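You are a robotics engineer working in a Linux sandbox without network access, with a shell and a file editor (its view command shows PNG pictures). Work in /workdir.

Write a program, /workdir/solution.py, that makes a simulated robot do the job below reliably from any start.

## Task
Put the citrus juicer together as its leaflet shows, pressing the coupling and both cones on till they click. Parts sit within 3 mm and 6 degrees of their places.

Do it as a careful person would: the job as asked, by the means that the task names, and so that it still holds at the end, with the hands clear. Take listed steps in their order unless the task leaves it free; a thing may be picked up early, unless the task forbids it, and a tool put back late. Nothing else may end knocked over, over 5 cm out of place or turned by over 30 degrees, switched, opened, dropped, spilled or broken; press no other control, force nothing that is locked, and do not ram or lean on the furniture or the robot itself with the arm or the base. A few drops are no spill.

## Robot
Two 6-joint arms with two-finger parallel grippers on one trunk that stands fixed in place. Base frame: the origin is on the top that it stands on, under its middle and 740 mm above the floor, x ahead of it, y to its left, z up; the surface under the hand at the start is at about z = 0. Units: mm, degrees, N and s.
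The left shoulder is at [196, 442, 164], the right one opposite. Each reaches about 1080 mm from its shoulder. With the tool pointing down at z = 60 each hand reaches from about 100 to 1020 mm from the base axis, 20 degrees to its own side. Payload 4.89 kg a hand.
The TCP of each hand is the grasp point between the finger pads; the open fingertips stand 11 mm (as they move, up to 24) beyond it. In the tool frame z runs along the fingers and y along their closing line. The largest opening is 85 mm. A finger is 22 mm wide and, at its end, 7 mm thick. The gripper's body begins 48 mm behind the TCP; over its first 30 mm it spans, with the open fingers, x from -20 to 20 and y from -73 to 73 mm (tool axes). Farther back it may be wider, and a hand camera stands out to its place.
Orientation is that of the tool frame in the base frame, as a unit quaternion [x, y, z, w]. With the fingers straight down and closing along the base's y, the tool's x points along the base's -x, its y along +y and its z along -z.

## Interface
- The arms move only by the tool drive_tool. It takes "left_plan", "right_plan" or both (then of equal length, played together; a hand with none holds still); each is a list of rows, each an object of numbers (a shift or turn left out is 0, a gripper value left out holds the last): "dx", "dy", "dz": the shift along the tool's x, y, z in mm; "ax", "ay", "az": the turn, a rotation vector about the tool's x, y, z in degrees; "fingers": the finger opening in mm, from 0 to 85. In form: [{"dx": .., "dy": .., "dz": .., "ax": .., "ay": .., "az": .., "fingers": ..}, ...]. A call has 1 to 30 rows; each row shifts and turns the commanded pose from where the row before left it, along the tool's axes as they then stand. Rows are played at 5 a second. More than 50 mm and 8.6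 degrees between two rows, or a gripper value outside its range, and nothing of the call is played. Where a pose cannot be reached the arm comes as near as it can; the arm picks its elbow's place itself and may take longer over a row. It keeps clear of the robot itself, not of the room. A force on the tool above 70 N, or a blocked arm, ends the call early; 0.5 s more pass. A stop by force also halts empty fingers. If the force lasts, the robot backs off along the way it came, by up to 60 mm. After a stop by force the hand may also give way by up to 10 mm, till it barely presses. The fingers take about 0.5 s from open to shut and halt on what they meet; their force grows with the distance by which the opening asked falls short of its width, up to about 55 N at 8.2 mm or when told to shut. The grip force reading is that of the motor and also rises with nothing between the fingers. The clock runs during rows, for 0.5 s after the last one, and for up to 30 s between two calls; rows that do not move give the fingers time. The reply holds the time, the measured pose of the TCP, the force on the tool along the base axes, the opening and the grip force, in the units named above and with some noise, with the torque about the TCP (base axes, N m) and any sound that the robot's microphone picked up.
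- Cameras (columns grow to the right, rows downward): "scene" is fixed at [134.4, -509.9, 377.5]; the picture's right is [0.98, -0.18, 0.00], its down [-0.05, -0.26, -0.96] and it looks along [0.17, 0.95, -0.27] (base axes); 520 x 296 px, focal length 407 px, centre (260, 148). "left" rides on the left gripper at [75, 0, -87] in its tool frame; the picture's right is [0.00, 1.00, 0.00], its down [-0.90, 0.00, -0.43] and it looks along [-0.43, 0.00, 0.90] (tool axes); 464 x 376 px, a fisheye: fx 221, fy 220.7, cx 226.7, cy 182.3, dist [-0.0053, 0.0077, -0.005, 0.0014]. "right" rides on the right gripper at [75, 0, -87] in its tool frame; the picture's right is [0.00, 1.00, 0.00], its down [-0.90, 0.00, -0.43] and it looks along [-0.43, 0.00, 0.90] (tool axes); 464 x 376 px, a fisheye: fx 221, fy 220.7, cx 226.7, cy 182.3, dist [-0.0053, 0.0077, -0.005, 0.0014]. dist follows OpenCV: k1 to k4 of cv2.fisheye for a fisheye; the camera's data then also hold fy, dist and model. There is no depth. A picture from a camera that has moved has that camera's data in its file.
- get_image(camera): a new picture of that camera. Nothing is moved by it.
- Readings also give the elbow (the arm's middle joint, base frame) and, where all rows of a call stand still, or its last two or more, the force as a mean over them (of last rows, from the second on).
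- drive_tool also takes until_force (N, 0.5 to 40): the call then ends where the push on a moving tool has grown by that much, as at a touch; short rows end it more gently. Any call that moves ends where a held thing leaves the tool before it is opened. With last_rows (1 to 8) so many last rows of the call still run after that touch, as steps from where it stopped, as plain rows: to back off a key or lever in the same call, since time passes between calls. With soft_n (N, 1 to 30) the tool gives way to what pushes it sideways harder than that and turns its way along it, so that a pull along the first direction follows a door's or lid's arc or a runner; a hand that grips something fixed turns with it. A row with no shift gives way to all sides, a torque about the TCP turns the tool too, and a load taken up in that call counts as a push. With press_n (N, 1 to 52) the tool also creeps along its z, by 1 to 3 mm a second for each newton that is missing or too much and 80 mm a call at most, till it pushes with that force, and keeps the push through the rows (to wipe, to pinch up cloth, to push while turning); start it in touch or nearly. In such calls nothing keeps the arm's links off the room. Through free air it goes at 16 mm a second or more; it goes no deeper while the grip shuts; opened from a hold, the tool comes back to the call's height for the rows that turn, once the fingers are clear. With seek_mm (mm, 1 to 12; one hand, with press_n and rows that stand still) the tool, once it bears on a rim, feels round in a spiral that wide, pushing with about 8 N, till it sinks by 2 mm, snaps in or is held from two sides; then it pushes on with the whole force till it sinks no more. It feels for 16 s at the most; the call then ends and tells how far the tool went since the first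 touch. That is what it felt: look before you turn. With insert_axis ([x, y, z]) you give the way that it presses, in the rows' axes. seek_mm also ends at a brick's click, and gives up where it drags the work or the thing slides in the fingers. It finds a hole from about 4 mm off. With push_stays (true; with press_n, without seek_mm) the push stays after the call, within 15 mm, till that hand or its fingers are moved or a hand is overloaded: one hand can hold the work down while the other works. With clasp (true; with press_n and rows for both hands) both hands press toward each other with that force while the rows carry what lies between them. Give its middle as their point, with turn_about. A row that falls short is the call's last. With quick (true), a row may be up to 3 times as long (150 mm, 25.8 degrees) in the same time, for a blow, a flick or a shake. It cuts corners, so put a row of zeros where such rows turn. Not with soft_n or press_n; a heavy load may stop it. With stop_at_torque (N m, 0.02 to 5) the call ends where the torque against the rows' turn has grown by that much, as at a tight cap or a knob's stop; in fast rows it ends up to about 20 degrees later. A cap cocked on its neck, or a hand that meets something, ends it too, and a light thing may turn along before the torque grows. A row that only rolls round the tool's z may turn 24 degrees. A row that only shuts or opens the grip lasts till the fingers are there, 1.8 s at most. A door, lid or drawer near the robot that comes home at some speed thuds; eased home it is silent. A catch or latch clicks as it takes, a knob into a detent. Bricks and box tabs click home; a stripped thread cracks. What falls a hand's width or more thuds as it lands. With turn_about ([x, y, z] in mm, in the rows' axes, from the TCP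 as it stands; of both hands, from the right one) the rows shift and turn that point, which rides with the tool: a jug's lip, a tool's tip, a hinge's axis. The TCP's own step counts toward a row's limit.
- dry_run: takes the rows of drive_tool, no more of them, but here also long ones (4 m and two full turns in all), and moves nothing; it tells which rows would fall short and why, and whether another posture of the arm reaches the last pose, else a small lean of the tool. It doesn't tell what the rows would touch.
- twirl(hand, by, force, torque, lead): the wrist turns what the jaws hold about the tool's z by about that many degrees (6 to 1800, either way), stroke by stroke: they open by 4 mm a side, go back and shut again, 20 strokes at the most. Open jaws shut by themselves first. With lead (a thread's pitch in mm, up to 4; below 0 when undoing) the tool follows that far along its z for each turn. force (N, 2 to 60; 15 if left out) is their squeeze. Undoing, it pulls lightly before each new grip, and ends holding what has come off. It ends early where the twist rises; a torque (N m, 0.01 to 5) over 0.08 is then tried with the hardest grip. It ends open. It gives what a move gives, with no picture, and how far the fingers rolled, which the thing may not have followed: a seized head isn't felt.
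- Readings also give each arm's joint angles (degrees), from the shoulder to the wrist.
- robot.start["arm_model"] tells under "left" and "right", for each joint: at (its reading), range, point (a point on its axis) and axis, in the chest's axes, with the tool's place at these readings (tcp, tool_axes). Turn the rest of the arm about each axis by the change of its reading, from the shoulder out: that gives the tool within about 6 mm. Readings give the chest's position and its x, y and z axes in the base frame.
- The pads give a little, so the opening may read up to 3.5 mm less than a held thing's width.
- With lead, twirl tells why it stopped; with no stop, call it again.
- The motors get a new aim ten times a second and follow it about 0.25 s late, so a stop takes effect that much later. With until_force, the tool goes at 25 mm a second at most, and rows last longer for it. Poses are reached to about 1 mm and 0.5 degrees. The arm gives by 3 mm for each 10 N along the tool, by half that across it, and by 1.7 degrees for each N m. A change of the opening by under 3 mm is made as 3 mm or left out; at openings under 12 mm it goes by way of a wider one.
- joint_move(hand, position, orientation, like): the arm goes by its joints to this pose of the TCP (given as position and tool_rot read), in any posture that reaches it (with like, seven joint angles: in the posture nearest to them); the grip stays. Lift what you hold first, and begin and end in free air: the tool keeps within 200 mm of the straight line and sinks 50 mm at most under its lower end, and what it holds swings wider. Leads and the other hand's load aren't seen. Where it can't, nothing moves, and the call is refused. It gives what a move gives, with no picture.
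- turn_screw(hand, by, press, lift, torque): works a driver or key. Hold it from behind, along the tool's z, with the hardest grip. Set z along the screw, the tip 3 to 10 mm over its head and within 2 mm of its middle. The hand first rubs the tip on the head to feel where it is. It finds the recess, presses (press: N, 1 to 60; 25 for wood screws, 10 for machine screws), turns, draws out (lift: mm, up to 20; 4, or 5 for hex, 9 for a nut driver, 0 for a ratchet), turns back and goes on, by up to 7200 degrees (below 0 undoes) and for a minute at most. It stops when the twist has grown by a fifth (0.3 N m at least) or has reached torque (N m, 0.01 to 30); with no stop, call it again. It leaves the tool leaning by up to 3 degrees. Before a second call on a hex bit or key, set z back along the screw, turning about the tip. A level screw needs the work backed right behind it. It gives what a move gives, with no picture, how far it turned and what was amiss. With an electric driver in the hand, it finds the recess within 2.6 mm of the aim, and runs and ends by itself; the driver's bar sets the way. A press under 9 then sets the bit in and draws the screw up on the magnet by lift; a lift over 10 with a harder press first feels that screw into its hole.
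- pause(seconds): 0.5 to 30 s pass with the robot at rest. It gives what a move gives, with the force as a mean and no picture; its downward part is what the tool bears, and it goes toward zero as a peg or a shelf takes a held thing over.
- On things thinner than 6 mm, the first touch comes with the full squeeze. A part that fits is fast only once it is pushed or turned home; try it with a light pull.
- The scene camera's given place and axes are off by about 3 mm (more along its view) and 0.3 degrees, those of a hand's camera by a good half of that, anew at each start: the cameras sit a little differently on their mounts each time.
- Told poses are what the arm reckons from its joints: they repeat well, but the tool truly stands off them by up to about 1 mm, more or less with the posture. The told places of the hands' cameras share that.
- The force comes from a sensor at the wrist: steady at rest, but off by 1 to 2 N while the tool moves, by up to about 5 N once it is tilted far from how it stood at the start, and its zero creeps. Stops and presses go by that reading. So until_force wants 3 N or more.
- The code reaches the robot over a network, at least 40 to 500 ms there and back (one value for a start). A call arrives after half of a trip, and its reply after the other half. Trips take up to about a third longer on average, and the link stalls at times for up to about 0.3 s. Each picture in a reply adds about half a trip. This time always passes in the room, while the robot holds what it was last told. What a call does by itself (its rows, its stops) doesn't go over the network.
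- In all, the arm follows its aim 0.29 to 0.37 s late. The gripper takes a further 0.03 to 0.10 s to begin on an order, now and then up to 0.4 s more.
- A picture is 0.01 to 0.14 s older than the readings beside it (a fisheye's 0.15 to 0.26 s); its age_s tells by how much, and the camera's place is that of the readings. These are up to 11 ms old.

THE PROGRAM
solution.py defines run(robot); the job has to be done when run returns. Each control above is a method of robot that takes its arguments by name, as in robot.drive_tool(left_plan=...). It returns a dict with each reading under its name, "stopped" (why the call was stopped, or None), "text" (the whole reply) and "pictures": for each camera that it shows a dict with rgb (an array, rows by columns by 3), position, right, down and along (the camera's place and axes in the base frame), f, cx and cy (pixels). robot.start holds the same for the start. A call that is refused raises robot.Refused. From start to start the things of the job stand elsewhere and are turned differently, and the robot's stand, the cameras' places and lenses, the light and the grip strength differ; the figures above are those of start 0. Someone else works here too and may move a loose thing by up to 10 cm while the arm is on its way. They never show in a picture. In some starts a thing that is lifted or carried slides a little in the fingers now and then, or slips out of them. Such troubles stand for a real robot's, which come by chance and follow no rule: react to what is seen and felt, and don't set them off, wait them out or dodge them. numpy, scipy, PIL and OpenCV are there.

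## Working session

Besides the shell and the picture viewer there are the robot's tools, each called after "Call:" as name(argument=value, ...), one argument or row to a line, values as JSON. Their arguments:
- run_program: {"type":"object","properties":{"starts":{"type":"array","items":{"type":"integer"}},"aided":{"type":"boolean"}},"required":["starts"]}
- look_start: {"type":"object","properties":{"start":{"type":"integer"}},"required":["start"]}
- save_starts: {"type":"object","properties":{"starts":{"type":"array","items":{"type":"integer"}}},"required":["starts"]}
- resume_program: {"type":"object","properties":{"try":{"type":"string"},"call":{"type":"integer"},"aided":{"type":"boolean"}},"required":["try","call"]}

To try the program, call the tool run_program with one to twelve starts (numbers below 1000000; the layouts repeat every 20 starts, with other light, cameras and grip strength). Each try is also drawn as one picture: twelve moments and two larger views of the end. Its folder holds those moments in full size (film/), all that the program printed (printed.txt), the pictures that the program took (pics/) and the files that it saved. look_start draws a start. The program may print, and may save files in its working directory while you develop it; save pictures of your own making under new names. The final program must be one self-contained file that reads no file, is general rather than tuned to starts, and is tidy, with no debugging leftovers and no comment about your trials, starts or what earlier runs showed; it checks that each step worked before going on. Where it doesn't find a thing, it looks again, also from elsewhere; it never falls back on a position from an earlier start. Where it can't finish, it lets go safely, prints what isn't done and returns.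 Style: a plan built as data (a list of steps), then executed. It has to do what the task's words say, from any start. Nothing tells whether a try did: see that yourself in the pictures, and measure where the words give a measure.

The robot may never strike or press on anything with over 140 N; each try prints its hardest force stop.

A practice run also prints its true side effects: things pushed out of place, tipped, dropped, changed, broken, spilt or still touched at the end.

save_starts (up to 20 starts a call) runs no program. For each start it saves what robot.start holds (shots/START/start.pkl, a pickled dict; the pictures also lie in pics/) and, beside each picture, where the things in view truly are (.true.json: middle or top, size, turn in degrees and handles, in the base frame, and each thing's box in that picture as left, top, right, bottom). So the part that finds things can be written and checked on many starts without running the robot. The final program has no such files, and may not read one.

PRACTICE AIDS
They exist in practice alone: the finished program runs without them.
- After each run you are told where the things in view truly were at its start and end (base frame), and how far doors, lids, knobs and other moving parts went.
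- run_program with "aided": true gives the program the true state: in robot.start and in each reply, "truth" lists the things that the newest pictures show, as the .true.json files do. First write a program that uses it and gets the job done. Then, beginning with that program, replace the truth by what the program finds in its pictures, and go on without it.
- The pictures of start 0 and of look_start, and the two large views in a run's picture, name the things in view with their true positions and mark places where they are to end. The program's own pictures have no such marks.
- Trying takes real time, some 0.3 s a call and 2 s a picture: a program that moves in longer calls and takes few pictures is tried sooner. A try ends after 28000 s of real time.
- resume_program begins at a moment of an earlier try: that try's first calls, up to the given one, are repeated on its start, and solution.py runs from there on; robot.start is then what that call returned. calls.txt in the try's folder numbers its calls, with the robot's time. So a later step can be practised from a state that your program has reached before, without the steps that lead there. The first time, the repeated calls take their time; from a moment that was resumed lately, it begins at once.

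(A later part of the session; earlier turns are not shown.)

Call:
run_program(
  starts=[0,1,2,3,5,7,9,10,13,17],
  aided=true,
)

```text
start 0: the program ran to its end; ended at 73 s after 49 calls; force stops 0; side effects: none; picture: runs/022_start0/film.png
truly, at the start (base frame, mm): juicer motor base middle [350.0, 291.0, 37.0], turned 0.0 degrees; drive spindle middle [209.0, 456.0, 31.0], turned -65.0 degrees; juice pitcher middle [445.0, 516.0, 30.0], turned 0.0 degrees; pulp basket middle [421.0, 120.0, 13.0], turned -41.0 degrees; pulp control ring middle [188.0, 322.0, 12.0], turned 35.0 degrees; dust cover middle [334.0, 731.0, 32.0], turned -39.0 degrees; drive coupling middle [384.0, 396.0, 11.0], turned -76.0 degrees; lime cone middle [289.0, 69.0, 17.0], turned -173.0 degrees; lemon cone middle [286.0, 534.0, 23.0], turned -175.0 degrees; brass thumb nut middle [326.0, -175.0, 8.0], turned -90.0 degrees; brass thumb nut middle [271.0, -175.0, 8.0], turned -90.0 degrees; glass vase middle [441.0, -305.0, 50.0], turned -90.0 degrees; stand post middle [276.0, -247.0, 51.0], turned -90.0 degrees; glass vase middle [361.0, -305.0, 50.0], turned -90.0 degrees; spindle holder middle [209.0, 456.0, 9.0], turned -65.0 degrees; stand post middle [276.0, -303.0, 51.0], turned -90.0 degrees
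truly, at the end (base frame, mm): juicer motor base middle [350.0, 291.0, 37.0], turned 0.0 degrees; drive spindle middle [209.0, 456.0, 31.0], turned -65.0 degrees; juice pitcher middle [445.0, 516.0, 30.0], turned 0.0 degrees; pulp basket middle [421.0, 120.0, 13.0], turned -41.0 degrees; pulp control ring middle [188.0, 322.0, 12.0], turned 35.0 degrees; dust cover middle [334.0, 731.0, 32.0], turned -39.0 degrees; drive coupling middle [384.0, 396.0, 11.0], turned -76.0 degrees; lime cone middle [289.0, 69.0, 17.0], turned -173.0 degrees; lemon cone middle [286.0, 534.0, 23.0], turned -175.0 degrees; spindle holder middle [209.0, 456.0, 9.0], turned -65.0 degrees; citrus juicer leaflet middle [643.0, 362.0, 133.0], turned -90.0 degrees

start 1: the program ran to its end; ended at 77 s after 45 calls; force stops 0; side effects: none; picture: runs/022_start1/film.png
truly, at the start (base frame, mm): juicer motor base middle [408.0, 129.0, 37.0], turned 104.0 degrees; drive spindle middle [244.0, 199.0, 31.0], turned -72.0 degrees; juice pitcher middle [443.0, 290.0, 30.0], turned 1.0 degrees; pulp basket middle [413.0, -54.0, 13.0], turned 8.0 degrees; pulp control ring middle [209.0, -155.0, 12.0], turned 42.0 degrees; dust cover middle [402.0, 461.0, 32.0], turned 153.0 degrees; drive coupling middle [166.0, 206.0, 11.0], turned -88.0 degrees; lime cone middle [289.0, 21.0, 17.0], turned -62.0 degrees; lemon cone middle [253.0, 400.0, 23.0], turned -73.0 degrees; citrus juicer leaflet middle [640.0, 100.0, 133.0], turned -90.0 degrees; spindle holder middle [244.0, 199.0, 9.0], turned -72.0 degrees
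truly, at the end (base frame, mm): juicer motor base middle [408.0, 129.0, 37.0], turned 104.0 degrees; drive spindle middle [244.0, 199.0, 31.0], turned -72.0 degrees; juice pitcher middle [443.0, 290.0, 30.0], turned 1.0 degrees; pulp basket middle [413.0, -54.0, 13.0], turned 8.0 degrees; pulp control ring middle [209.0, -155.0, 12.0], turned 42.0 degrees; dust cover middle [402.0, 461.0, 32.0], turned 153.0 degrees; drive coupling middle [166.0, 206.0, 11.0], turned -88.0 degrees; lime cone middle [289.0, 21.0, 17.0], turned -62.0 degrees; lemon cone middle [253.0, 400.0, 23.0], turned -73.0 degrees; spindle holder middle [244.0, 199.0, 9.0], turned -72.0 degrees

start 2: the program ran to its end; ended at 111 s after 66 calls; force stops 0; side effects: none; picture: runs/022_start2/film.png
truly, at the start (base frame, mm): juicer motor base middle [395.0, 46.0, 37.0], turned -57.0 degrees; drive spindle middle [241.0, 240.0, 31.0], turned -100.0 degrees; juice pitcher middle [434.0, 261.0, 30.0], turned 27.0 degrees; pulp basket middle [455.0, -156.0, 13.0], turned -85.0 degrees; pulp control ring middle [283.0, -314.0, 12.0], turned -114.0 degrees; dust cover middle [247.0, 412.0, 32.0], turned 83.0 degrees; drive coupling middle [137.0, -71.0, 11.0], turned -155.0 degrees; lime cone middle [141.0, 34.0, 17.0], turned -126.0 degrees; lemon cone middle [264.0, 124.0, 23.0], turned 92.0 degrees; citrus juicer leaflet middle [640.0, 100.0, 133.0], turned -90.0 degrees; spindle holder middle [241.0, 240.0, 9.0], turned -100.0 degrees; glass vase middle [441.0, -555.0, 50.0], turned -90.0 degrees; brass thumb nut middle [326.0, -425.0, 8.0], turned -90.0 degrees; glass vase middle [361.0, -555.0, 50.0], turned -90.0 degrees; glass vase middle [494.0, -630.0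, 50.0], turned -90.0 degrees
truly, at the end (base frame, mm): juicer motor base middle [395.0, 46.0, 37.0], turned -57.0 degrees; juice pitcher middle [434.0, 261.0, 30.0], turned 27.0 degrees; pulp basket middle [455.0, -156.0, 13.0], turned -85.0 degrees; pulp control ring middle [283.0, -314.0, 12.0], turned -114.0 degrees; dust cover middle [247.0, 412.0, 32.0], turned 83.0 degrees; drive coupling middle [137.0, -71.0, 11.0], turned -155.0 degrees; lime cone middle [141.0, 34.0, 17.0], turned -126.0 degrees; spindle holder middle [241.0, 240.0, 9.0], turned -100.0 degrees; brass thumb nut middle [271.0, -425.0, 8.0], turned -90.0 degrees; brass thumb nut middle [326.0, -425.0, 8.0], turned -90.0 degrees

start 3: the program ran to its end; ended at 168 s after 99 calls; force stops 0; side effects: none; picture: runs/022_start3/film.png
truly, at the start (base frame, mm): juicer motor base middle [215.0, 355.0, 37.0], turned 177.0 degrees; drive spindle middle [198.0, 486.0, 31.0], turned -117.0 degrees; juice pitcher middle [429.0, 668.0, 30.0], turned -79.0 degrees; pulp basket middle [211.0, 176.0, 13.0], turned -133.0 degrees; pulp control ring middle [381.0, 51.0, 12.0], turned -102.0 degrees; dust cover middle [176.0, 638.0, 32.0], turned 98.0 degrees; drive coupling middle [343.0, 304.0, 11.0], turned 33.0 degrees; lime cone middle [476.0, 489.0, 17.0], turned 37.0 degrees; lemon cone middle [361.0, 457.0, 23.0], turned 101.0 degrees; spindle holder middle [198.0, 486.0, 9.0], turned -117.0 degrees; brass thumb nut middle [326.0, -125.0, 8.0], turned -90.0 degrees; brass thumb nut middle [271.0, -125.0, 8.0], turned -90.0 degrees; stand post middle [276.0, -197.0, 51.0], turned -90.0 degrees; glass vase middle [361.0, -255.0, 50.0], turned -90.0 degrees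; glass vase middle [441.0, -255.0, 50.0], turned -90.0 degrees; stand post middle [276.0, -253.0, 51.0], turned -90.0 degrees
truly, at the end (base frame, mm): juicer motor base middle [215.0, 355.0, 37.0], turned 177.0 degrees; juice pitcher middle [429.0, 668.0, 30.0], turned -79.0 degrees; pulp basket middle [211.0, 176.0, 13.0], turned -133.0 degrees; pulp control ring middle [381.0, 51.0, 12.0], turned -102.0 degrees; dust cover middle [176.0, 638.0, 32.0], turned 98.0 degrees; drive coupling middle [343.0, 304.0, 11.0], turned 33.0 degrees; lime cone middle [476.0, 489.0, 17.0], turned 37.0 degrees; lemon cone middle [361.0, 457.0, 23.0], turned 101.0 degrees; spindle holder middle [198.0, 486.0, 9.0], turned -117.0 degrees; citrus juicer leaflet middle [650.0, 377.0, 133.0], turned -90.0 degrees; brass thumb nut middle [326.0, -125.0, 8.0], turned -90.0 degrees; brass thumb nut middle [271.0, -125.0, 8.0], turned -90.0 degrees; stand post middle [276.0, -197.0, 51.0], turned -90.0 degrees

start 5: the program ran to its end; ended at 107 s after 67 calls; force stops 0; side effects: none; picture: runs/022_start5/film.png
truly, at the start (base frame, mm): juicer motor base middle [371.0, 539.0, 37.0], turned -5.0 degrees; drive spindle middle [211.0, 554.0, 31.0], turned -103.0 degrees; juice pitcher middle [423.0, 716.0, 30.0], turned -22.0 degrees; pulp basket middle [386.0, 322.0, 13.0], turned -91.0 degrees; pulp control ring middle [232.0, 344.0, 12.0], turned 138.0 degrees; dust cover middle [393.0, 898.0, 32.0], turned 7.0 degrees; drive coupling middle [273.0, 459.0, 11.0], turned 49.0 degrees; lime cone middle [492.0, 559.0, 17.0], turned -107.0 degrees; lemon cone middle [143.0, 673.0, 23.0], turned 28.0 degrees; spindle holder middle [211.0, 554.0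, 9.0], turned -103.0 degrees; citrus juicer leaflet middle [640.0, 550.0, 133.0], turned -90.0 degrees; stand post middle [276.0, -47.0, 51.0], turned -90.0 degrees; glass vase middle [361.0, -105.0, 50.0], turned -90.0 degrees; glass vase middle [441.0, -105.0, 50.0], turned -90.0 degrees; brass thumb nut middle [326.0, 25.0, 8.0], turned -90.0 degrees; stand post middle [276.0, -103.0, 51.0], turned -90.0 degrees
truly, at the end (base frame, mm): juicer motor base middle [371.0, 539.0, 37.0], turned -5.0 degrees; drive spindle middle [211.0, 554.0, 31.0], turned -103.0 degrees; juice pitcher middle [423.0, 716.0, 30.0], turned -22.0 degrees; pulp basket middle [386.0, 322.0, 13.0], turned -91.0 degrees; pulp control ring middle [232.0, 344.0, 12.0], turned 138.0 degrees; dust cover middle [393.0, 898.0, 32.0], turned 7.0 degrees; drive coupling middle [273.0, 459.0, 11.0], turned 49.0 degrees; lime cone middle [492.0, 559.0, 17.0], turned -107.0 degrees; lemon cone middle [143.0, 673.0, 23.0], turned 28.0 degrees; spindle holder middle [211.0, 554.0, 9.0], turned -103.0 degrees; citrus juicer leaflet middle [640.0, 550.0, 133.0], turned -90.0 degrees; brass thumb nut middle [271.0, 25.0, 8.0], turned -90.0 degrees; brass thumb nut middle [326.0, 25.0, 8.0], turned -90.0 degrees

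start 7: the program ran to its end; ended at 175 s after 94 calls; force stops 0; side effects: none; picture: runs/022_start7/film.png
truly, at the start (base frame, mm): juicer motor base middle [141.0, 146.0, 37.0], turned -168.0 degrees; drive spindle middle [347.0, 231.0, 31.0], turned -84.0 degrees; juice pitcher middle [364.0, 86.0, 30.0], turned -169.0 degrees; pulp basket middle [531.0, -238.0, 13.0], turned -76.0 degrees; pulp control ring middle [146.0, -30.0, 12.0], turned -35.0 degrees; dust cover middle [485.0, 412.0, 32.0], turned 14.0 degrees; drive coupling middle [428.0, -42.0, 11.0], turned 83.0 degrees; lime cone middle [342.0, -93.0, 17.0], turned -154.0 degrees; lemon cone middle [319.0, 357.0, 23.0], turned -117.0 degrees; spindle holder middle [347.0, 231.0, 9.0], turned -84.0 degrees; citrus juicer leaflet middle [633.0, 74.0, 133.0], turned -89.0 degrees
truly, at the end (base frame, mm): juicer motor base middle [141.0, 146.0, 37.0], turned -168.0 degrees; drive spindle middle [347.0, 231.0, 31.0], turned -84.0 degrees; juice pitcher middle [364.0, 86.0, 30.0], turned -169.0 degrees; pulp basket middle [531.0, -238.0, 13.0], turned -76.0 degrees; pulp control ring middle [146.0, -30.0, 12.0], turned -35.0 degrees; dust cover middle [485.0, 412.0, 32.0], turned 14.0 degrees; drive coupling middle [428.0, -42.0, 11.0], turned 83.0 degrees; lime cone middle [342.0, -93.0, 17.0], turned -154.0 degrees; lemon cone middle [319.0, 357.0, 23.0], turned -117.0 degrees; citrus juicer leaflet middle [633.0, 74.0, 133.0], turned -89.0 degrees; brass thumb nut middle [326.0, -425.0, 8.0], turned -90.0 degrees; brass thumb nut middle [271.0, -425.0, 8.0], turned -90.0 degrees; spindle holder middle [347.0, 231.0, 9.0], turned -84.0 degrees; stand post middle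 [276.0, -497.0, 51.0], turned -90.0 degrees; post holder middle [276.0, -525.0, 10.0], turned -90.0 degrees; glass vase middle [441.0, -555.0, 50.0], turned -90.0 degrees

start 9: the program ran to its end; ended at 136 s after 87 calls; force stops 0; side effects: none; picture: runs/022_start9/film.png
truly, at the start (base frame, mm): juicer motor base middle [355.0, 537.0, 37.0], turned 37.0 degrees; drive spindle middle [304.0, 688.0, 31.0], turned -105.0 degrees; juice pitcher middle [124.0, 799.0, 30.0], turned 176.0 degrees; pulp basket middle [418.0, 356.0, 13.0], turned -91.0 degrees; pulp control ring middle [410.0, 214.0, 12.0], turned 8.0 degrees; dust cover middle [416.0, 923.0, 32.0], turned -156.0 degrees; drive coupling middle [216.0, 364.0, 11.0], turned -118.0 degrees; lime cone middle [227.0, 443.0, 17.0], turned -28.0 degrees; lemon cone middle [207.0, 618.0, 23.0], turned -160.0 degrees; stand post middle [276.0, 3.0, 51.0], turned -90.0 degrees; glass vase middle [361.0, -55.0, 50.0], turned -90.0 degrees; glass vase middle [441.0, -55.0, 50.0], turned -90.0 degrees; brass thumb nut middle [326.0, 75.0, 8.0], turned -90.0 degrees; stand post middle [276.0, -53.0, 51.0], turned -90.0 degrees; brass thumb nut middle [271.0, 75.0, 8.0], turned -90.0 degrees; post holder middle [276.0, -25.0, 10.0], turned -90.0 degrees
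truly, at the end (base frame, mm): juicer motor base middle [355.0, 537.0, 37.0], turned 37.0 degrees; drive spindle middle [304.0, 688.0, 31.0], turned -105.0 degrees; juice pitcher middle [124.0, 799.0, 30.0], turned 176.0 degrees; pulp basket middle [418.0, 356.0, 13.0], turned -91.0 degrees; pulp control ring middle [410.0, 214.0, 12.0], turned 8.0 degrees; dust cover middle [416.0, 923.0, 32.0], turned -156.0 degrees; drive coupling middle [216.0, 364.0, 11.0], turned -118.0 degrees; lime cone middle [227.0, 443.0, 17.0], turned -28.0 degrees; lemon cone middle [207.0, 618.0, 23.0], turned -160.0 degrees; spindle holder middle [304.0, 688.0, 9.0], turned -105.0 degrees; brass thumb nut middle [271.0, 75.0, 8.0], turned -90.0 degrees; brass thumb nut middle [326.0, 75.0, 8.0], turned -90.0 degrees; citrus juicer leaflet middle [638.0, 543.0, 133.0], turned -90.0 degrees; stand post middle [276.0, 3.0, 51.0], turned -90.0 degrees; post holder middle [276.0, -25.0, 10.0], turned -90.0 degrees

start 10: the program ran to its end; ended at 75 s after 52 calls; force stops 0; side effects: none; picture: runs/022_start10/film.png
truly, at the start (base frame, mm): juicer motor base middle [395.0, 120.0, 37.0], turned 77.0 degrees; drive spindle middle [242.0, 199.0, 31.0], turned -91.0 degrees; juice pitcher middle [432.0, 272.0, 30.0], turned -1.0 degrees; pulp basket middle [435.0, -71.0, 13.0], turned 89.0 degrees; pulp control ring middle [451.0, -234.0, 12.0], turned 105.0 degrees; dust cover middle [461.0, 427.0, 32.0], turned 179.0 degrees; drive coupling middle [238.0, -104.0, 11.0], turned 171.0 degrees; lime cone middle [506.0, 80.0, 17.0], turned 95.0 degrees; lemon cone middle [275.0, 49.0, 23.0], turned 97.0 degrees; citrus juicer leaflet middle [640.0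, 100.0, 133.0], turned -90.0 degrees; spindle holder middle [242.0, 199.0, 9.0], turned -91.0 degrees; brass thumb nut middle [326.0, -425.0, 8.0], turned -90.0 degrees
truly, at the end (base frame, mm): juicer motor base middle [403.0, 52.0, 37.0], turned 75.0 degrees; drive spindle middle [242.0, 199.0, 31.0], turned -91.0 degrees; juice pitcher middle [432.0, 272.0, 30.0], turned -1.0 degrees; pulp basket middle [435.0, -71.0, 13.0], turned 89.0 degrees; pulp control ring middle [451.0, -234.0, 12.0], turned 105.0 degrees; dust cover middle [461.0, 427.0, 32.0], turned 179.0 degrees; drive coupling middle [238.0, -104.0, 11.0], turned 171.0 degrees; lime cone middle [506.0, 80.0, 17.0], turned 95.0 degrees; lemon cone middle [275.0, 49.0, 23.0], turned 97.0 degrees; brass thumb nut middle [271.0, -425.0, 8.0], turned -90.0 degrees; brass thumb nut middle [326.0, -425.0, 8.0], turned -90.0 degrees; spindle holder middle [242.0, 199.0, 9.0], turned -91.0 degrees; stand post middle [276.0, -497.0, 51.0], turned -90.0 degrees; citrus juicer leaflet middle [640.0, 100.0, 133.0], turned -90.0 degrees; post holder middle [276.0, -525.0, 10.0], turned -90.0 degrees; stand post middle [276.0, -553.0, 51.0], turned -90.0 degrees

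start 13: the program ran to its end; ended at 106 s after 60 calls; force stops 0; side effects: none; picture: runs/022_start13/film.png
truly, at the start (base frame, mm): juicer motor base middle [410.0, 100.0, 37.0], turned 78.0 degrees; drive spindle middle [263.0, 168.0, 31.0], turned -77.0 degrees; juice pitcher middle [409.0, 310.0, 30.0], turned 8.0 degrees; pulp basket middle [452.0, -113.0, 13.0], turned -87.0 degrees; pulp control ring middle [233.0, -225.0, 12.0], turned 55.0 degrees; dust cover middle [581.0, 425.0, 32.0], turned 174.0 degrees; drive coupling middle [298.0, -27.0, 11.0], turned 138.0 degrees; lime cone middle [227.0, -58.0, 17.0], turned 89.0 degrees; lemon cone middle [214.0, 58.0, 23.0], turned 63.0 degrees; citrus juicer leaflet middle [640.0, 100.0, 133.0], turned -90.0 degrees
truly, at the end (base frame, mm): juicer motor base middle [410.0, 100.0, 37.0], turned 78.0 degrees; drive spindle middle [263.0, 168.0, 31.0], turned -77.0 degrees; juice pitcher middle [409.0, 310.0, 30.0], turned 8.0 degrees; pulp basket middle [452.0, -113.0, 13.0], turned -87.0 degrees; pulp control ring middle [233.0, -225.0, 12.0], turned 55.0 degrees; dust cover middle [581.0, 425.0, 32.0], turned 174.0 degrees; drive coupling middle [298.0, -27.0, 11.0], turned 138.0 degrees; lime cone middle [227.0, -58.0, 17.0], turned 89.0 degrees; lemon cone middle [214.0, 58.0, 23.0], turned 63.0 degrees; spindle holder middle [263.0, 168.0, 9.0], turned -77.0 degrees; brass thumb nut middle [326.0, -425.0, 8.0], turned -90.0 degrees; brass thumb nut middle [271.0, -425.0, 8.0], turned -90.0 degrees; stand post middle [276.0, -497.0, 51.0], turned -90.0 degrees; citrus juicer leaflet middle [640.0, 100.0, 133.0], turned -90.0 degrees; post holder middle [276.0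, -525.0, 10.0], turned -90.0 degrees; stand post middle [276.0, -553.0, 51.0], turned -90.0 degrees

start 17: the program ran to its end; ended at 87 s after 58 calls; force stops 0; side effects: none; picture: runs/022_start17/film.png
truly, at the start (base frame, mm): juicer motor base middle [408.0, 391.0, 37.0], turned 45.0 degrees; drive spindle middle [274.0, 549.0, 31.0], turned -87.0 degrees; juice pitcher middle [438.0, 620.0, 30.0], turned 5.0 degrees; pulp basket middle [449.0, 212.0, 13.0], turned -75.0 degrees; pulp control ring middle [265.0, 116.0, 12.0], turned -163.0 degrees; dust cover middle [136.0, 600.0, 32.0], turned 14.0 degrees; drive coupling middle [174.0, 366.0, 11.0], turned -150.0 degrees; lime cone middle [198.0, 243.0, 17.0], turned -19.0 degrees; lemon cone middle [276.0, 366.0, 23.0], turned 88.0 degrees; brass thumb nut middle [326.0, -125.0, 8.0], turned -90.0 degrees; spindle holder middle [274.0, 549.0, 9.0], turned -87.0 degrees; brass thumb nut middle [271.0, -125.0, 8.0], turned -90.0 degrees; stand post middle [276.0, -197.0, 51.0], turned -90.0 degrees; glass vase middle [361.0, -255.0, 50.0], turned -90.0 degrees; glass vase middle [441.0, -255.0, 50.0], turned -90.0 degrees; stand post middle [276.0, -253.0, 51.0], turned -90.0 degrees
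truly, at the end (base frame, mm): juicer motor base middle [408.0, 391.0, 37.0], turned 45.0 degrees; drive spindle middle [274.0, 549.0, 31.0], turned -87.0 degrees; juice pitcher middle [438.0, 620.0, 30.0], turned 5.0 degrees; pulp basket middle [449.0, 212.0, 13.0], turned -75.0 degrees; pulp control ring middle [265.0, 116.0, 12.0], turned -163.0 degrees; dust cover middle [136.0, 600.0, 32.0], turned 14.0 degrees; drive coupling middle [174.0, 366.0, 11.0], turned -150.0 degrees; lime cone middle [198.0, 243.0, 17.0], turned -19.0 degrees; lemon cone middle [276.0, 366.0, 23.0], turned 88.0 degrees; spindle holder middle [274.0, 549.0, 9.0], turned -87.0 degrees; citrus juicer leaflet middle [640.0, 400.0, 133.0], turned -90.0 degrees
```

```bash
cd /workdir; ls runs | tail -20; for s in 0 1 2 3 5; do echo "=== $s"; cat runs/022_start$s/log.txt | cut -c1-200 | head -70; done
```

```text
021_start23
021_start24
021_start25
021_start26
021_start27
021_start28
021_start29
021_start31
021_start32
021_start37
022_start0
022_start1
022_start10
022_start13
022_start17
022_start2
022_start3
022_start5
022_start7
022_start9
=== 0
   6   calibrate  0.69 [ 77.    0.9 -90.2]
   6   look 0 r [ 313. -279.  434.]
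  10   look 1 r [314. -99. 435.]
  19   calibrate  0.69 [ 76.2   1.7 -89.3]
  19   look 2 l [313.  82. 433.]
  23   look 3 l [314. 251. 434.]
  26   look 4 l [314. 423. 433.]
  30   look 5 l [313. 591. 434.]
  30   find pulp basket True at [421.4 119.   13. ] yaw 0 ERR [ 0.4 -1.   0. ] yaw 41 tilt 0
  30   find motor base True at [351. 290.  37.] yaw 0 ERR [ 1. -1.  0.] yaw 0 tilt 0
  30   find pulp control ring True at [188.5 321.5  11.5] yaw 34 ERR [ 0.5 -0.5  0. ] yaw -1 tilt 0
  30   find lemon cone True at [286.  534.6  23. ] yaw 0 ERR [ 0.   0.6 -0. ] yaw 175 tilt 0
  30   find lime cone True at [289.4  68.4  17. ] yaw 0 ERR [ 0.4 -0.6 -0. ] yaw 173 tilt 0
  30   find dust cover True at [334.4 732.   32. ] yaw 0 ERR [0.4 1.  0. ] yaw 39 tilt 0
  30   find spindle holder True at [208.8 455.6   9. ] yaw 115 ERR [-0.2 -0.4  0. ] yaw -180 tilt 0
  30   find drive coupling True at [383.9 395.7  11. ] yaw 102 lying ERR [-0.1 -0.3  0. ] yaw 178 tilt 91
  30   find juice pitcher True at [436.8 515.4  30. ] yaw 0 ERR [ 1.2 -0.6  0. ] yaw 0 tilt 0
  30  survey  wall 803.0 leaflet (np.float64(546.0), np.float64(362.0))
  38    look 6 l [354.  79. 136.]
  38   track motor base True 0.31 at [350.8 293.5  37. ] yaw 0 ERR [0.8 2.5 0. ] yaw 0 tilt 0
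  38  orient motor base at [350.8 293.5  37. ] yaw 0 ERR [0.8 2.5 0. ] yaw 0 tilt 0
  38  orient juice pitcher at [436.8 515.4  30. ] yaw 0 ERR [ 1.2 -0.6  0. ] yaw 0 tilt 0
  38  orient pulp control ring at [188.5 321.5  11.5] yaw 34 ERR [ 0.5 -0.5  0. ] yaw -1 tilt 0
  50     look 7 l [355. 539. 106.]
  50   read_coupling  [0.6, 0.34, 0.56] True at [383.9 395.7  11. ] yaw -78 lying ERR [-0.1 -0.3  0. ] yaw -2 tilt 91
  50  orient drive coupling at [383.9 395.7  11. ] yaw -78 lying ERR [-0.1 -0.3  0. ] yaw -2 tilt 91
  61    look 8 r [432. 247. 121.]
  61  read_coupling  [0.75, 0.36, 0.47] False at [383.9 395.7  11. ] yaw -78 lying ERR [-0.1 -0.3  0. ] yaw -2 tilt 91
  73    look 9 l [340. 552. 117.]
  73  read_coupling  [0.68, 0.32, 0.58] True at [383.9 395.7  11. ] yaw -78 lying ERR [-0.1 -0.3  0. ] yaw -2 tilt 91
DONE
cpu 4
=== 1
   7   calibrate  0.71 [ 76.2   0.6 -87.4]
   7   look 0 r [ 314. -279.  432.]
  11   look 1 r [314. -99. 432.]
  18   calibrate  0.69 [ 74.4   0.2 -87.9]
  18   look 2 l [316.  80. 431.]
  22   look 3 l [316. 250. 431.]
  22   find pulp basket True at [413.1 -53.4  13. ] yaw 0 ERR [0.1 0.6 0. ] yaw -8 tilt 0
  22   find motor base True at [407.4 129.4  37. ] yaw 0 ERR [-0.6  0.4  0. ] yaw -104 tilt 0
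  22   find pulp control ring True at [ 208.4 -155.1   11.5] yaw 42 ERR [-0.6 -0.1  0. ] yaw 0 tilt 0
  22   find lemon cone True at [251.  402.7  23. ] yaw 0 ERR [-2.   2.7  0. ] yaw 73 tilt 0
  22   find lime cone True at [288.6  21.1  17. ] yaw 0 ERR [-0.4  0.1  0. ] yaw 62 tilt 0
  22   find dust cover True at [401.5 463.2  32. ] yaw 0 ERR [-0.5  2.2  0. ] yaw -153 tilt 0
  22   find spindle holder True at [242.3 199.4   9. ] yaw 108 ERR [-1.7  0.4  0. ] yaw 180 tilt 0
  22   find drive coupling True at [165.2 206.8  11. ] yaw 91 lying ERR [-0.8  0.8  0. ] yaw 179 tilt 91
  22   find juice pitcher True at [433.4 291.1  30. ] yaw 2 ERR [-0.2  1.3  0. ] yaw 1 tilt 0
  22  survey  wall 554.0 leaflet (np.float64(543.0), np.float64(98.0))
  31    look 4 l [410. -82. 137.]
  31   track motor base True 0.43 at [409.  130.6  37. ] yaw 84 ERR [1.  1.6 0. ] yaw -20 tilt 0
  43    look 5 l [555. 263. 143.]
  43   track motor base True 0.3 at [407.4 128.7  37. ] yaw 102 ERR [-0.6 -0.3  0. ] yaw -2 tilt 0
  43  orient motor base at [407.4 128.7  37. ] yaw 102 ERR [-0.6 -0.3  0. ] yaw -2 tilt 0
  43  orient juice pitcher at [433.4 291.1  30. ] yaw 2 ERR [-0.2  1.3  0. ] yaw 1 tilt 0
  43  orient pulp control ring at [ 208.4 -155.1   11.5] yaw 42 ERR [-0.6 -0.1  0. ] yaw 0 tilt 0
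  57     look 6 r [188. 331. 151.]
  57   read_coupling  [0.74, 0.37, 0.55] True at [165.2 206.8  11. ] yaw -89 lying ERR [-0.8  0.8  0. ] yaw -1 tilt 91
  57  orient drive coupling at [165.2 206.8  11. ] yaw -89 lying ERR [-0.8  0.8  0. ] yaw -1 tilt 91
  66    look 7 r [166.  35. 107.]
  66  read_coupling  [0.77, 0.38, 0.46] False at [165.2 206.8  11. ] yaw -89 lying ERR [-0.8  0.8  0. ] yaw -1 tilt 91
  76    look 8 r [184. 323. 111.]
  76  read_coupling  [0.75, 0.25, 0.57] True at [165.2 206.8  11. ] yaw -89 lying ERR [-0.8  0.8  0. ] yaw -1 tilt 91
DONE
cpu 5
=== 2
   6   calibrate  0.68 [ 72.9   1.1 -88.2]
   6   look 0 r [ 317. -279.  432.]
  10   look 1 r [317. -99. 431.]
  17   calibrate  0.67 [ 77.3   1.1 -89.8]
  17   look 2 l [313.  81. 434.]
  21   look 3 l [313. 251. 434.]
  21   find pulp basket True at [ 454.4 -157.8   13. ] yaw 0 ERR [-0.6 -1.8  0. ] yaw 85 tilt 0
  21   find motor base True at [394.   45.1  37. ] yaw 0 ERR [-1.  -0.9  0. ] yaw 57 tilt 0
  21   find pulp control ring True at [ 281.9 -316.    11.5] yaw -114 ERR [-1.1 -2.  -0. ] yaw 0 tilt 0
  21   find lemon cone True at [261.7 123.2  23. ] yaw 0 ERR [-2.3 -0.8  0. ] yaw -92 tilt 0
  21   find lime cone True at [139.7  33.1  17. ] yaw 0 ERR [-1.3 -0.9  0. ] yaw 126 tilt 0
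  21   find dust cover True at [245.4 413.   32. ] yaw 0 ERR [-1.6  1.   0. ] yaw -83 tilt 0
  21   find spindle holder True at [239.3 240.8   9. ] yaw 81 ERR [-1.7  0.8  0. ] yaw -179 tilt 0
  21   find drive coupling True at [136.1 -72.3  11. ] yaw 25 lying ERR [-0.9 -1.3  0. ] yaw 180 tilt 91
  21   find juice pitcher True at [424.4 256.6  30. ] yaw 26 ERR [-1.3 -0.2  0. ] yaw -1 tilt 0
  21  survey  wall 551.0 leaflet (np.float64(540.0), np.float64(98.0))
  30    look 4 l [ 399. -165.  136.]
  30   track motor base True 0.36 at [396.2  51.2  37. ] yaw 86 ERR [ 1.2  5.2 -0. ] yaw 143 tilt 0
  44    look 5 r [547. 161. 143.]
  44   track motor base False 0.0 at [396.2  51.2  37. ] yaw 86 ERR [ 1.2  5.2 -0. ] yaw 143 tilt 0
  48    look 6 r [442.  73. 214.]
  48   track motor base True 0.6 at [395.1  45.3  37. ] yaw 0 ERR [ 0.1 -0.7  0. ] yaw 57 tilt 0
  60    look 7 l [298. 229. 138.]
  60   track motor base True 0.29 at [394.6  45.8  37. ] yaw -68 ERR [-0.4 -0.2  0. ] yaw -11 tilt 0
  68    look 8 r [545. -62. 153.]
  68   track motor base True 0.4 at [394.4  46.1  37. ] yaw -68 ERR [-0.6  0.1  0. ] yaw -11 tilt 0
  78    look 9 l [214. -64. 139.]
  78   track motor base True 0.31 at [397.9  49.7  37. ] yaw -60 ERR [2.9 3.7 0. ] yaw -3 tilt 0
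  78  orient motor base at [397.9  49.7  37. ] yaw -60 ERR [2.9 3.7 0. ] yaw -3 tilt 0
  78  orient juice pitcher at [424.4 256.6  30. ] yaw 26 ERR [-1.3 -0.2  0. ] yaw -1 tilt 0
  78  orient pulp control ring at [ 281.9 -316.    11.5] yaw -114 ERR [-1.1 -2.  -0. ] yaw 0 tilt 0
  87     look 10 l [288.  13. 114.]
  87   read_coupling  [0.77, 0.45, 0.61] True at [136.1 -72.3  11. ] yaw -155 lying ERR [-0.9 -1.3  0. ] yaw -0 tilt 91
  87  orient drive coupling at [136.1 -72.3  11. ] yaw -155 lying ERR [-0.9 -1.3  0. ] yaw -0 tilt 91
  99    look 11 r [ -29. -130.  127.]
  99  read_coupling  [0.77, 0.39, 0.49] False at [136.1 -72.3  11. ] yaw -155 lying ERR [-0.9 -1.3  0. ] yaw -0 tilt 91
 111    look 12 l [257.  -4. 105.]
 111  read_coupling  [0.78, 0.37, 0.63] True at [136.1 -72.3  11. ] yaw -155 lying ERR [-0.9 -1.3  0. ] yaw -0 tilt 91
DONE
cpu 4
=== 3
   7   calibrate  0.71 [ 73.3   0.3 -86.1]
   7   look 0 r [ 315. -280.  429.]
  11   look 1 r [ 317. -100.  430.]
  21   calibrate  0.7 [ 73.9   0.1 -86.2]
  21   look 2 l [315.  80. 430.]
  26   look 3 l [315. 250. 428.]
  30   look 4 l [317. 420. 431.]
  34   look 5 l [316. 590. 430.]
  38   look 6 l [316. 760. 430.]
  38   find pulp basket True at [208.4 172.3  13. ] yaw 0 ERR [-2.6 -3.7  0. ] yaw 133 tilt 0
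  38   find motor base True at [213.6 351.8  37. ] yaw 0 ERR [-1.4 -3.2 -0. ] yaw -177 tilt 0
  38   find pulp control ring True at [380.4  48.9  11.5] yaw -102 ERR [-0.6 -2.1  0. ] yaw -0 tilt 0
  38   find lemon cone True at [359.6 454.6  23. ] yaw 0 ERR [-1.4 -2.4  0. ] yaw -101 tilt 0
  38   find lime cone True at [474.3 487.   17. ] yaw 0 ERR [-1.7 -2.   0. ] yaw -37 tilt 0
  38   find dust cover True at [174.6 635.   32. ] yaw 0 ERR [-1.4 -3.   0. ] yaw -98 tilt 0
  38   find spindle holder True at [196.4 482.7   9. ] yaw 64
  38   find drive coupling True at [341.2 301.3  11. ] yaw 34 lying ERR [-1.8 -2.7  0. ] yaw 1 tilt 91
  38   find juice pitcher True at [426.  674.7  30. ] yaw -78 ERR [-1.2 -2.6  0. ] yaw 1 tilt 0
  38  survey  wall 848.0 leaflet (np.float64(549.0), np.float64(377.0))
  47    look 7 l [219. 141. 136.]
  47   track motor base True 0.33 at [215.9 355.5  37. ] yaw 86 ERR [ 0.9  0.5 -0. ] yaw -91 tilt 0
  53    look 8 l [383. 502. 143.]
  53   track motor base True 0.31 at [212.7 353.9  37. ] yaw -174 ERR [-2.3 -1.1 -0. ] yaw 9 tilt 0
  57    look 9 l [219. 633. 156.]
  57   track motor base False 0.14 at [212.7 353.9  37. ] yaw -174 ERR [-2.3 -1.1 -0. ] yaw 9 tilt 0
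  67    NOROUTE right [ 0.  0. 55. 55. 90.  0.] [ 68.  46.  56. 107.  88. -20.] [[52.0, 7.0], [577.0, 144.0]] other [ -0.3 -12.4  67.   54.9  89.9  -0.7]
  79    look 10 r [234. 303. 217.]
  79   track motor base True 0.71 at [214.9 355.2  37. ] yaw 178 ERR [-0.1  0.2 -0. ] yaw 1 tilt 0
  86    look 11 r [225. 485. 190.]
  86   track motor base True 0.57 at [214.7 353.9  37. ] yaw -118 ERR [-0.3 -1.1  0. ] yaw 65 tilt 0
  86    make_room  NO ROOM
  86    make_room  NO ROOM
  94    look 12 r [ 10. 313. 261.]
  94   track motor base True 0.51 at [216.4 354.4  37. ] yaw -172 ERR [ 1.4 -0.6 -0. ] yaw 11 tilt 0
 110    look 13 l [ 70. 592. 191.]
 110   track motor base True 0.43 at [217.7 354.4  37. ] yaw 176 ERR [ 2.7 -0.6 -0. ] yaw -1 tilt 0
 110  orient motor base at [217.7 354.4  37. ] yaw 176 ERR [ 2.7 -0.6 -0. ] yaw -1 tilt 0
 110  orient juice pitcher at [426.  674.7  30. ] yaw -78 ERR [-1.2 -2.6  0. ] yaw 1 tilt 0
 110  orient pulp control ring at [380.4  48.9  11.5] yaw -102 ERR [-0.6 -2.1  0. ] yaw -0 tilt 0
 121     look 14 l [486. 374. 103.]
 134     look 15 r [337. 295. 186.]
 134    track drive coupling True 0.78 at [342.8 304.   11. ] yaw 33 lying ERR [-0.2  0.   0. ] yaw -0 tilt 91
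 134   read_coupling  [0.0, 0.0, 0.78] False at [342.8 304.   11. ] yaw 33 lying ERR [-0.2  0.   0. ] yaw -0 tilt 91
 146     look 16 l [189. 189. 123.]
 146   read_coupling  [0.78, 0.36, 0.53] True at [342.8 304.   11. ] yaw 33 lying ERR [-0.2  0.   0. ] yaw -0 tilt 91
 146  orient drive coupling at [342.8 304.   11. ] yaw 33 lying ERR [-0.2  0.   0. ] yaw -0 tilt 91
 155    look 17 l [437. 385. 103.]
 162    look 18 l [346. 293. 190.]
 162   track drive coupling True 0.74 at [342.2 303.6  11. ] yaw 33 lying ERR [-0.8 -0.4  0. ] yaw -0 tilt 91
 162  read_coupling  [0.0, 0.0, 0.74] False at [342.2 303.6  11. ] yaw 33 lying ERR [-0.8 -0.4  0. ] yaw -0 tilt 91
 167    look 19 l [213. 212. 132.]
 167  read_coupling  [0.77, 0.33, 0.56] True at [342.2 303.6  11. ] yaw 33 lying ERR [-0.8 -0.4  0. ] yaw -0 tilt 91
DONE
cpu 8
=== 5
   6   calibrate  0.67 [ 75.7   0.6 -88.7]
   6   look 0 r [ 314. -279.  433.]
  10   look 1 r [ 315. -100.  432.]
  18   calibrate  0.67 [ 75.9  -1.1 -90.6]
  18   look 2 l [314.  78. 435.]
  22   look 3 l [316. 250. 433.]
  25   look 4 l [315. 419. 434.]
  29   look 5 l [315. 590. 435.]
  33   look 6 l [314. 759. 434.]
  36   look 7 l [314. 878. 434.]
  36   find pulp basket True at [385.  321.9  13. ] yaw 0 ERR [-1.  -0.1  0. ] yaw 91 tilt 0
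  36   find motor base True at [369.6 538.6  37. ] yaw 0 ERR [-1.4 -0.4 -0. ] yaw 5 tilt 0
  36   find pulp control ring True at [231.2 342.9  11.5] yaw 138 ERR [-0.8 -1.1  0. ] yaw 0 tilt 0
  36   find lemon cone True at [140.1 672.1  23. ] yaw 0 ERR [-2.9 -0.9  0. ] yaw -28 tilt 0
  36   find lime cone True at [491.2 559.2  17. ] yaw 0 ERR [-0.8  0.2  0. ] yaw 107 tilt 0
  36   find dust cover True at [391.8 898.6  32. ] yaw 0 ERR [-1.2  0.6  0. ] yaw -7 tilt 0
  36   find spindle holder True at [209.6 553.6   9. ] yaw 77
  36   find drive coupling True at [271.5 458.6  11. ] yaw 49 lying ERR [-1.5 -0.4  0. ] yaw -0 tilt 91
  36   find juice pitcher True at [413.6 719.4  30. ] yaw -22 ERR [-0.6 -0.2  0. ] yaw -0 tilt 0
  36  survey  wall 1004.0 leaflet (np.float64(540.0), np.float64(551.0))
  51    look 8 r [389. 330. 118.]
  51   track motor base True 0.33 at [370.8 539.   37. ] yaw -4 ERR [-0.2 -0.  -0. ] yaw 1 tilt 0
  51  orient motor base at [370.8 539.   37. ] yaw -4 ERR [-0.2 -0.  -0. ] yaw 1 tilt 0
  51  orient juice pitcher at [413.6 719.4  30. ] yaw -22 ERR [-0.6 -0.2  0. ] yaw -0 tilt 0
  51  orient pulp control ring at [231.2 342.9  11.5] yaw 138 ERR [-0.8 -1.1  0. ] yaw 0 tilt 0
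  66     look 9 l [356. 531. 118.]
  66   read_coupling  [0.64, 0.41, 0.36] False at [271.5 458.6  11. ] yaw 49 lying ERR [-1.5 -0.4  0. ] yaw -0 tilt 91
  82     look 10 r [200. 342. 137.]
  82   read_coupling  [0.76, 0.33, 0.57] True at [271.5 458.6  11. ] yaw 49 lying ERR [-1.5 -0.4  0. ] yaw -0 tilt 91
  82  orient drive coupling at [271.5 458.6  11. ] yaw 49 lying ERR [-1.5 -0.4  0. ] yaw -0 tilt 91
  94    look 11 l [330. 578. 120.]
  94  read_coupling  [0.73, 0.38, 0.43] False at [271.5 458.6  11. ] yaw 49 lying ERR [-1.5 -0.4  0. ] yaw -0 tilt 91
 107    look 12 r [204. 361. 110.]
 107  read_coupling  [0.78, 0.25, 0.6] True at [271.5 458.6  11. ] yaw 49 lying ERR [-1.5 -0.4  0. ] yaw -0 tilt 91
DONE
cpu 4
```

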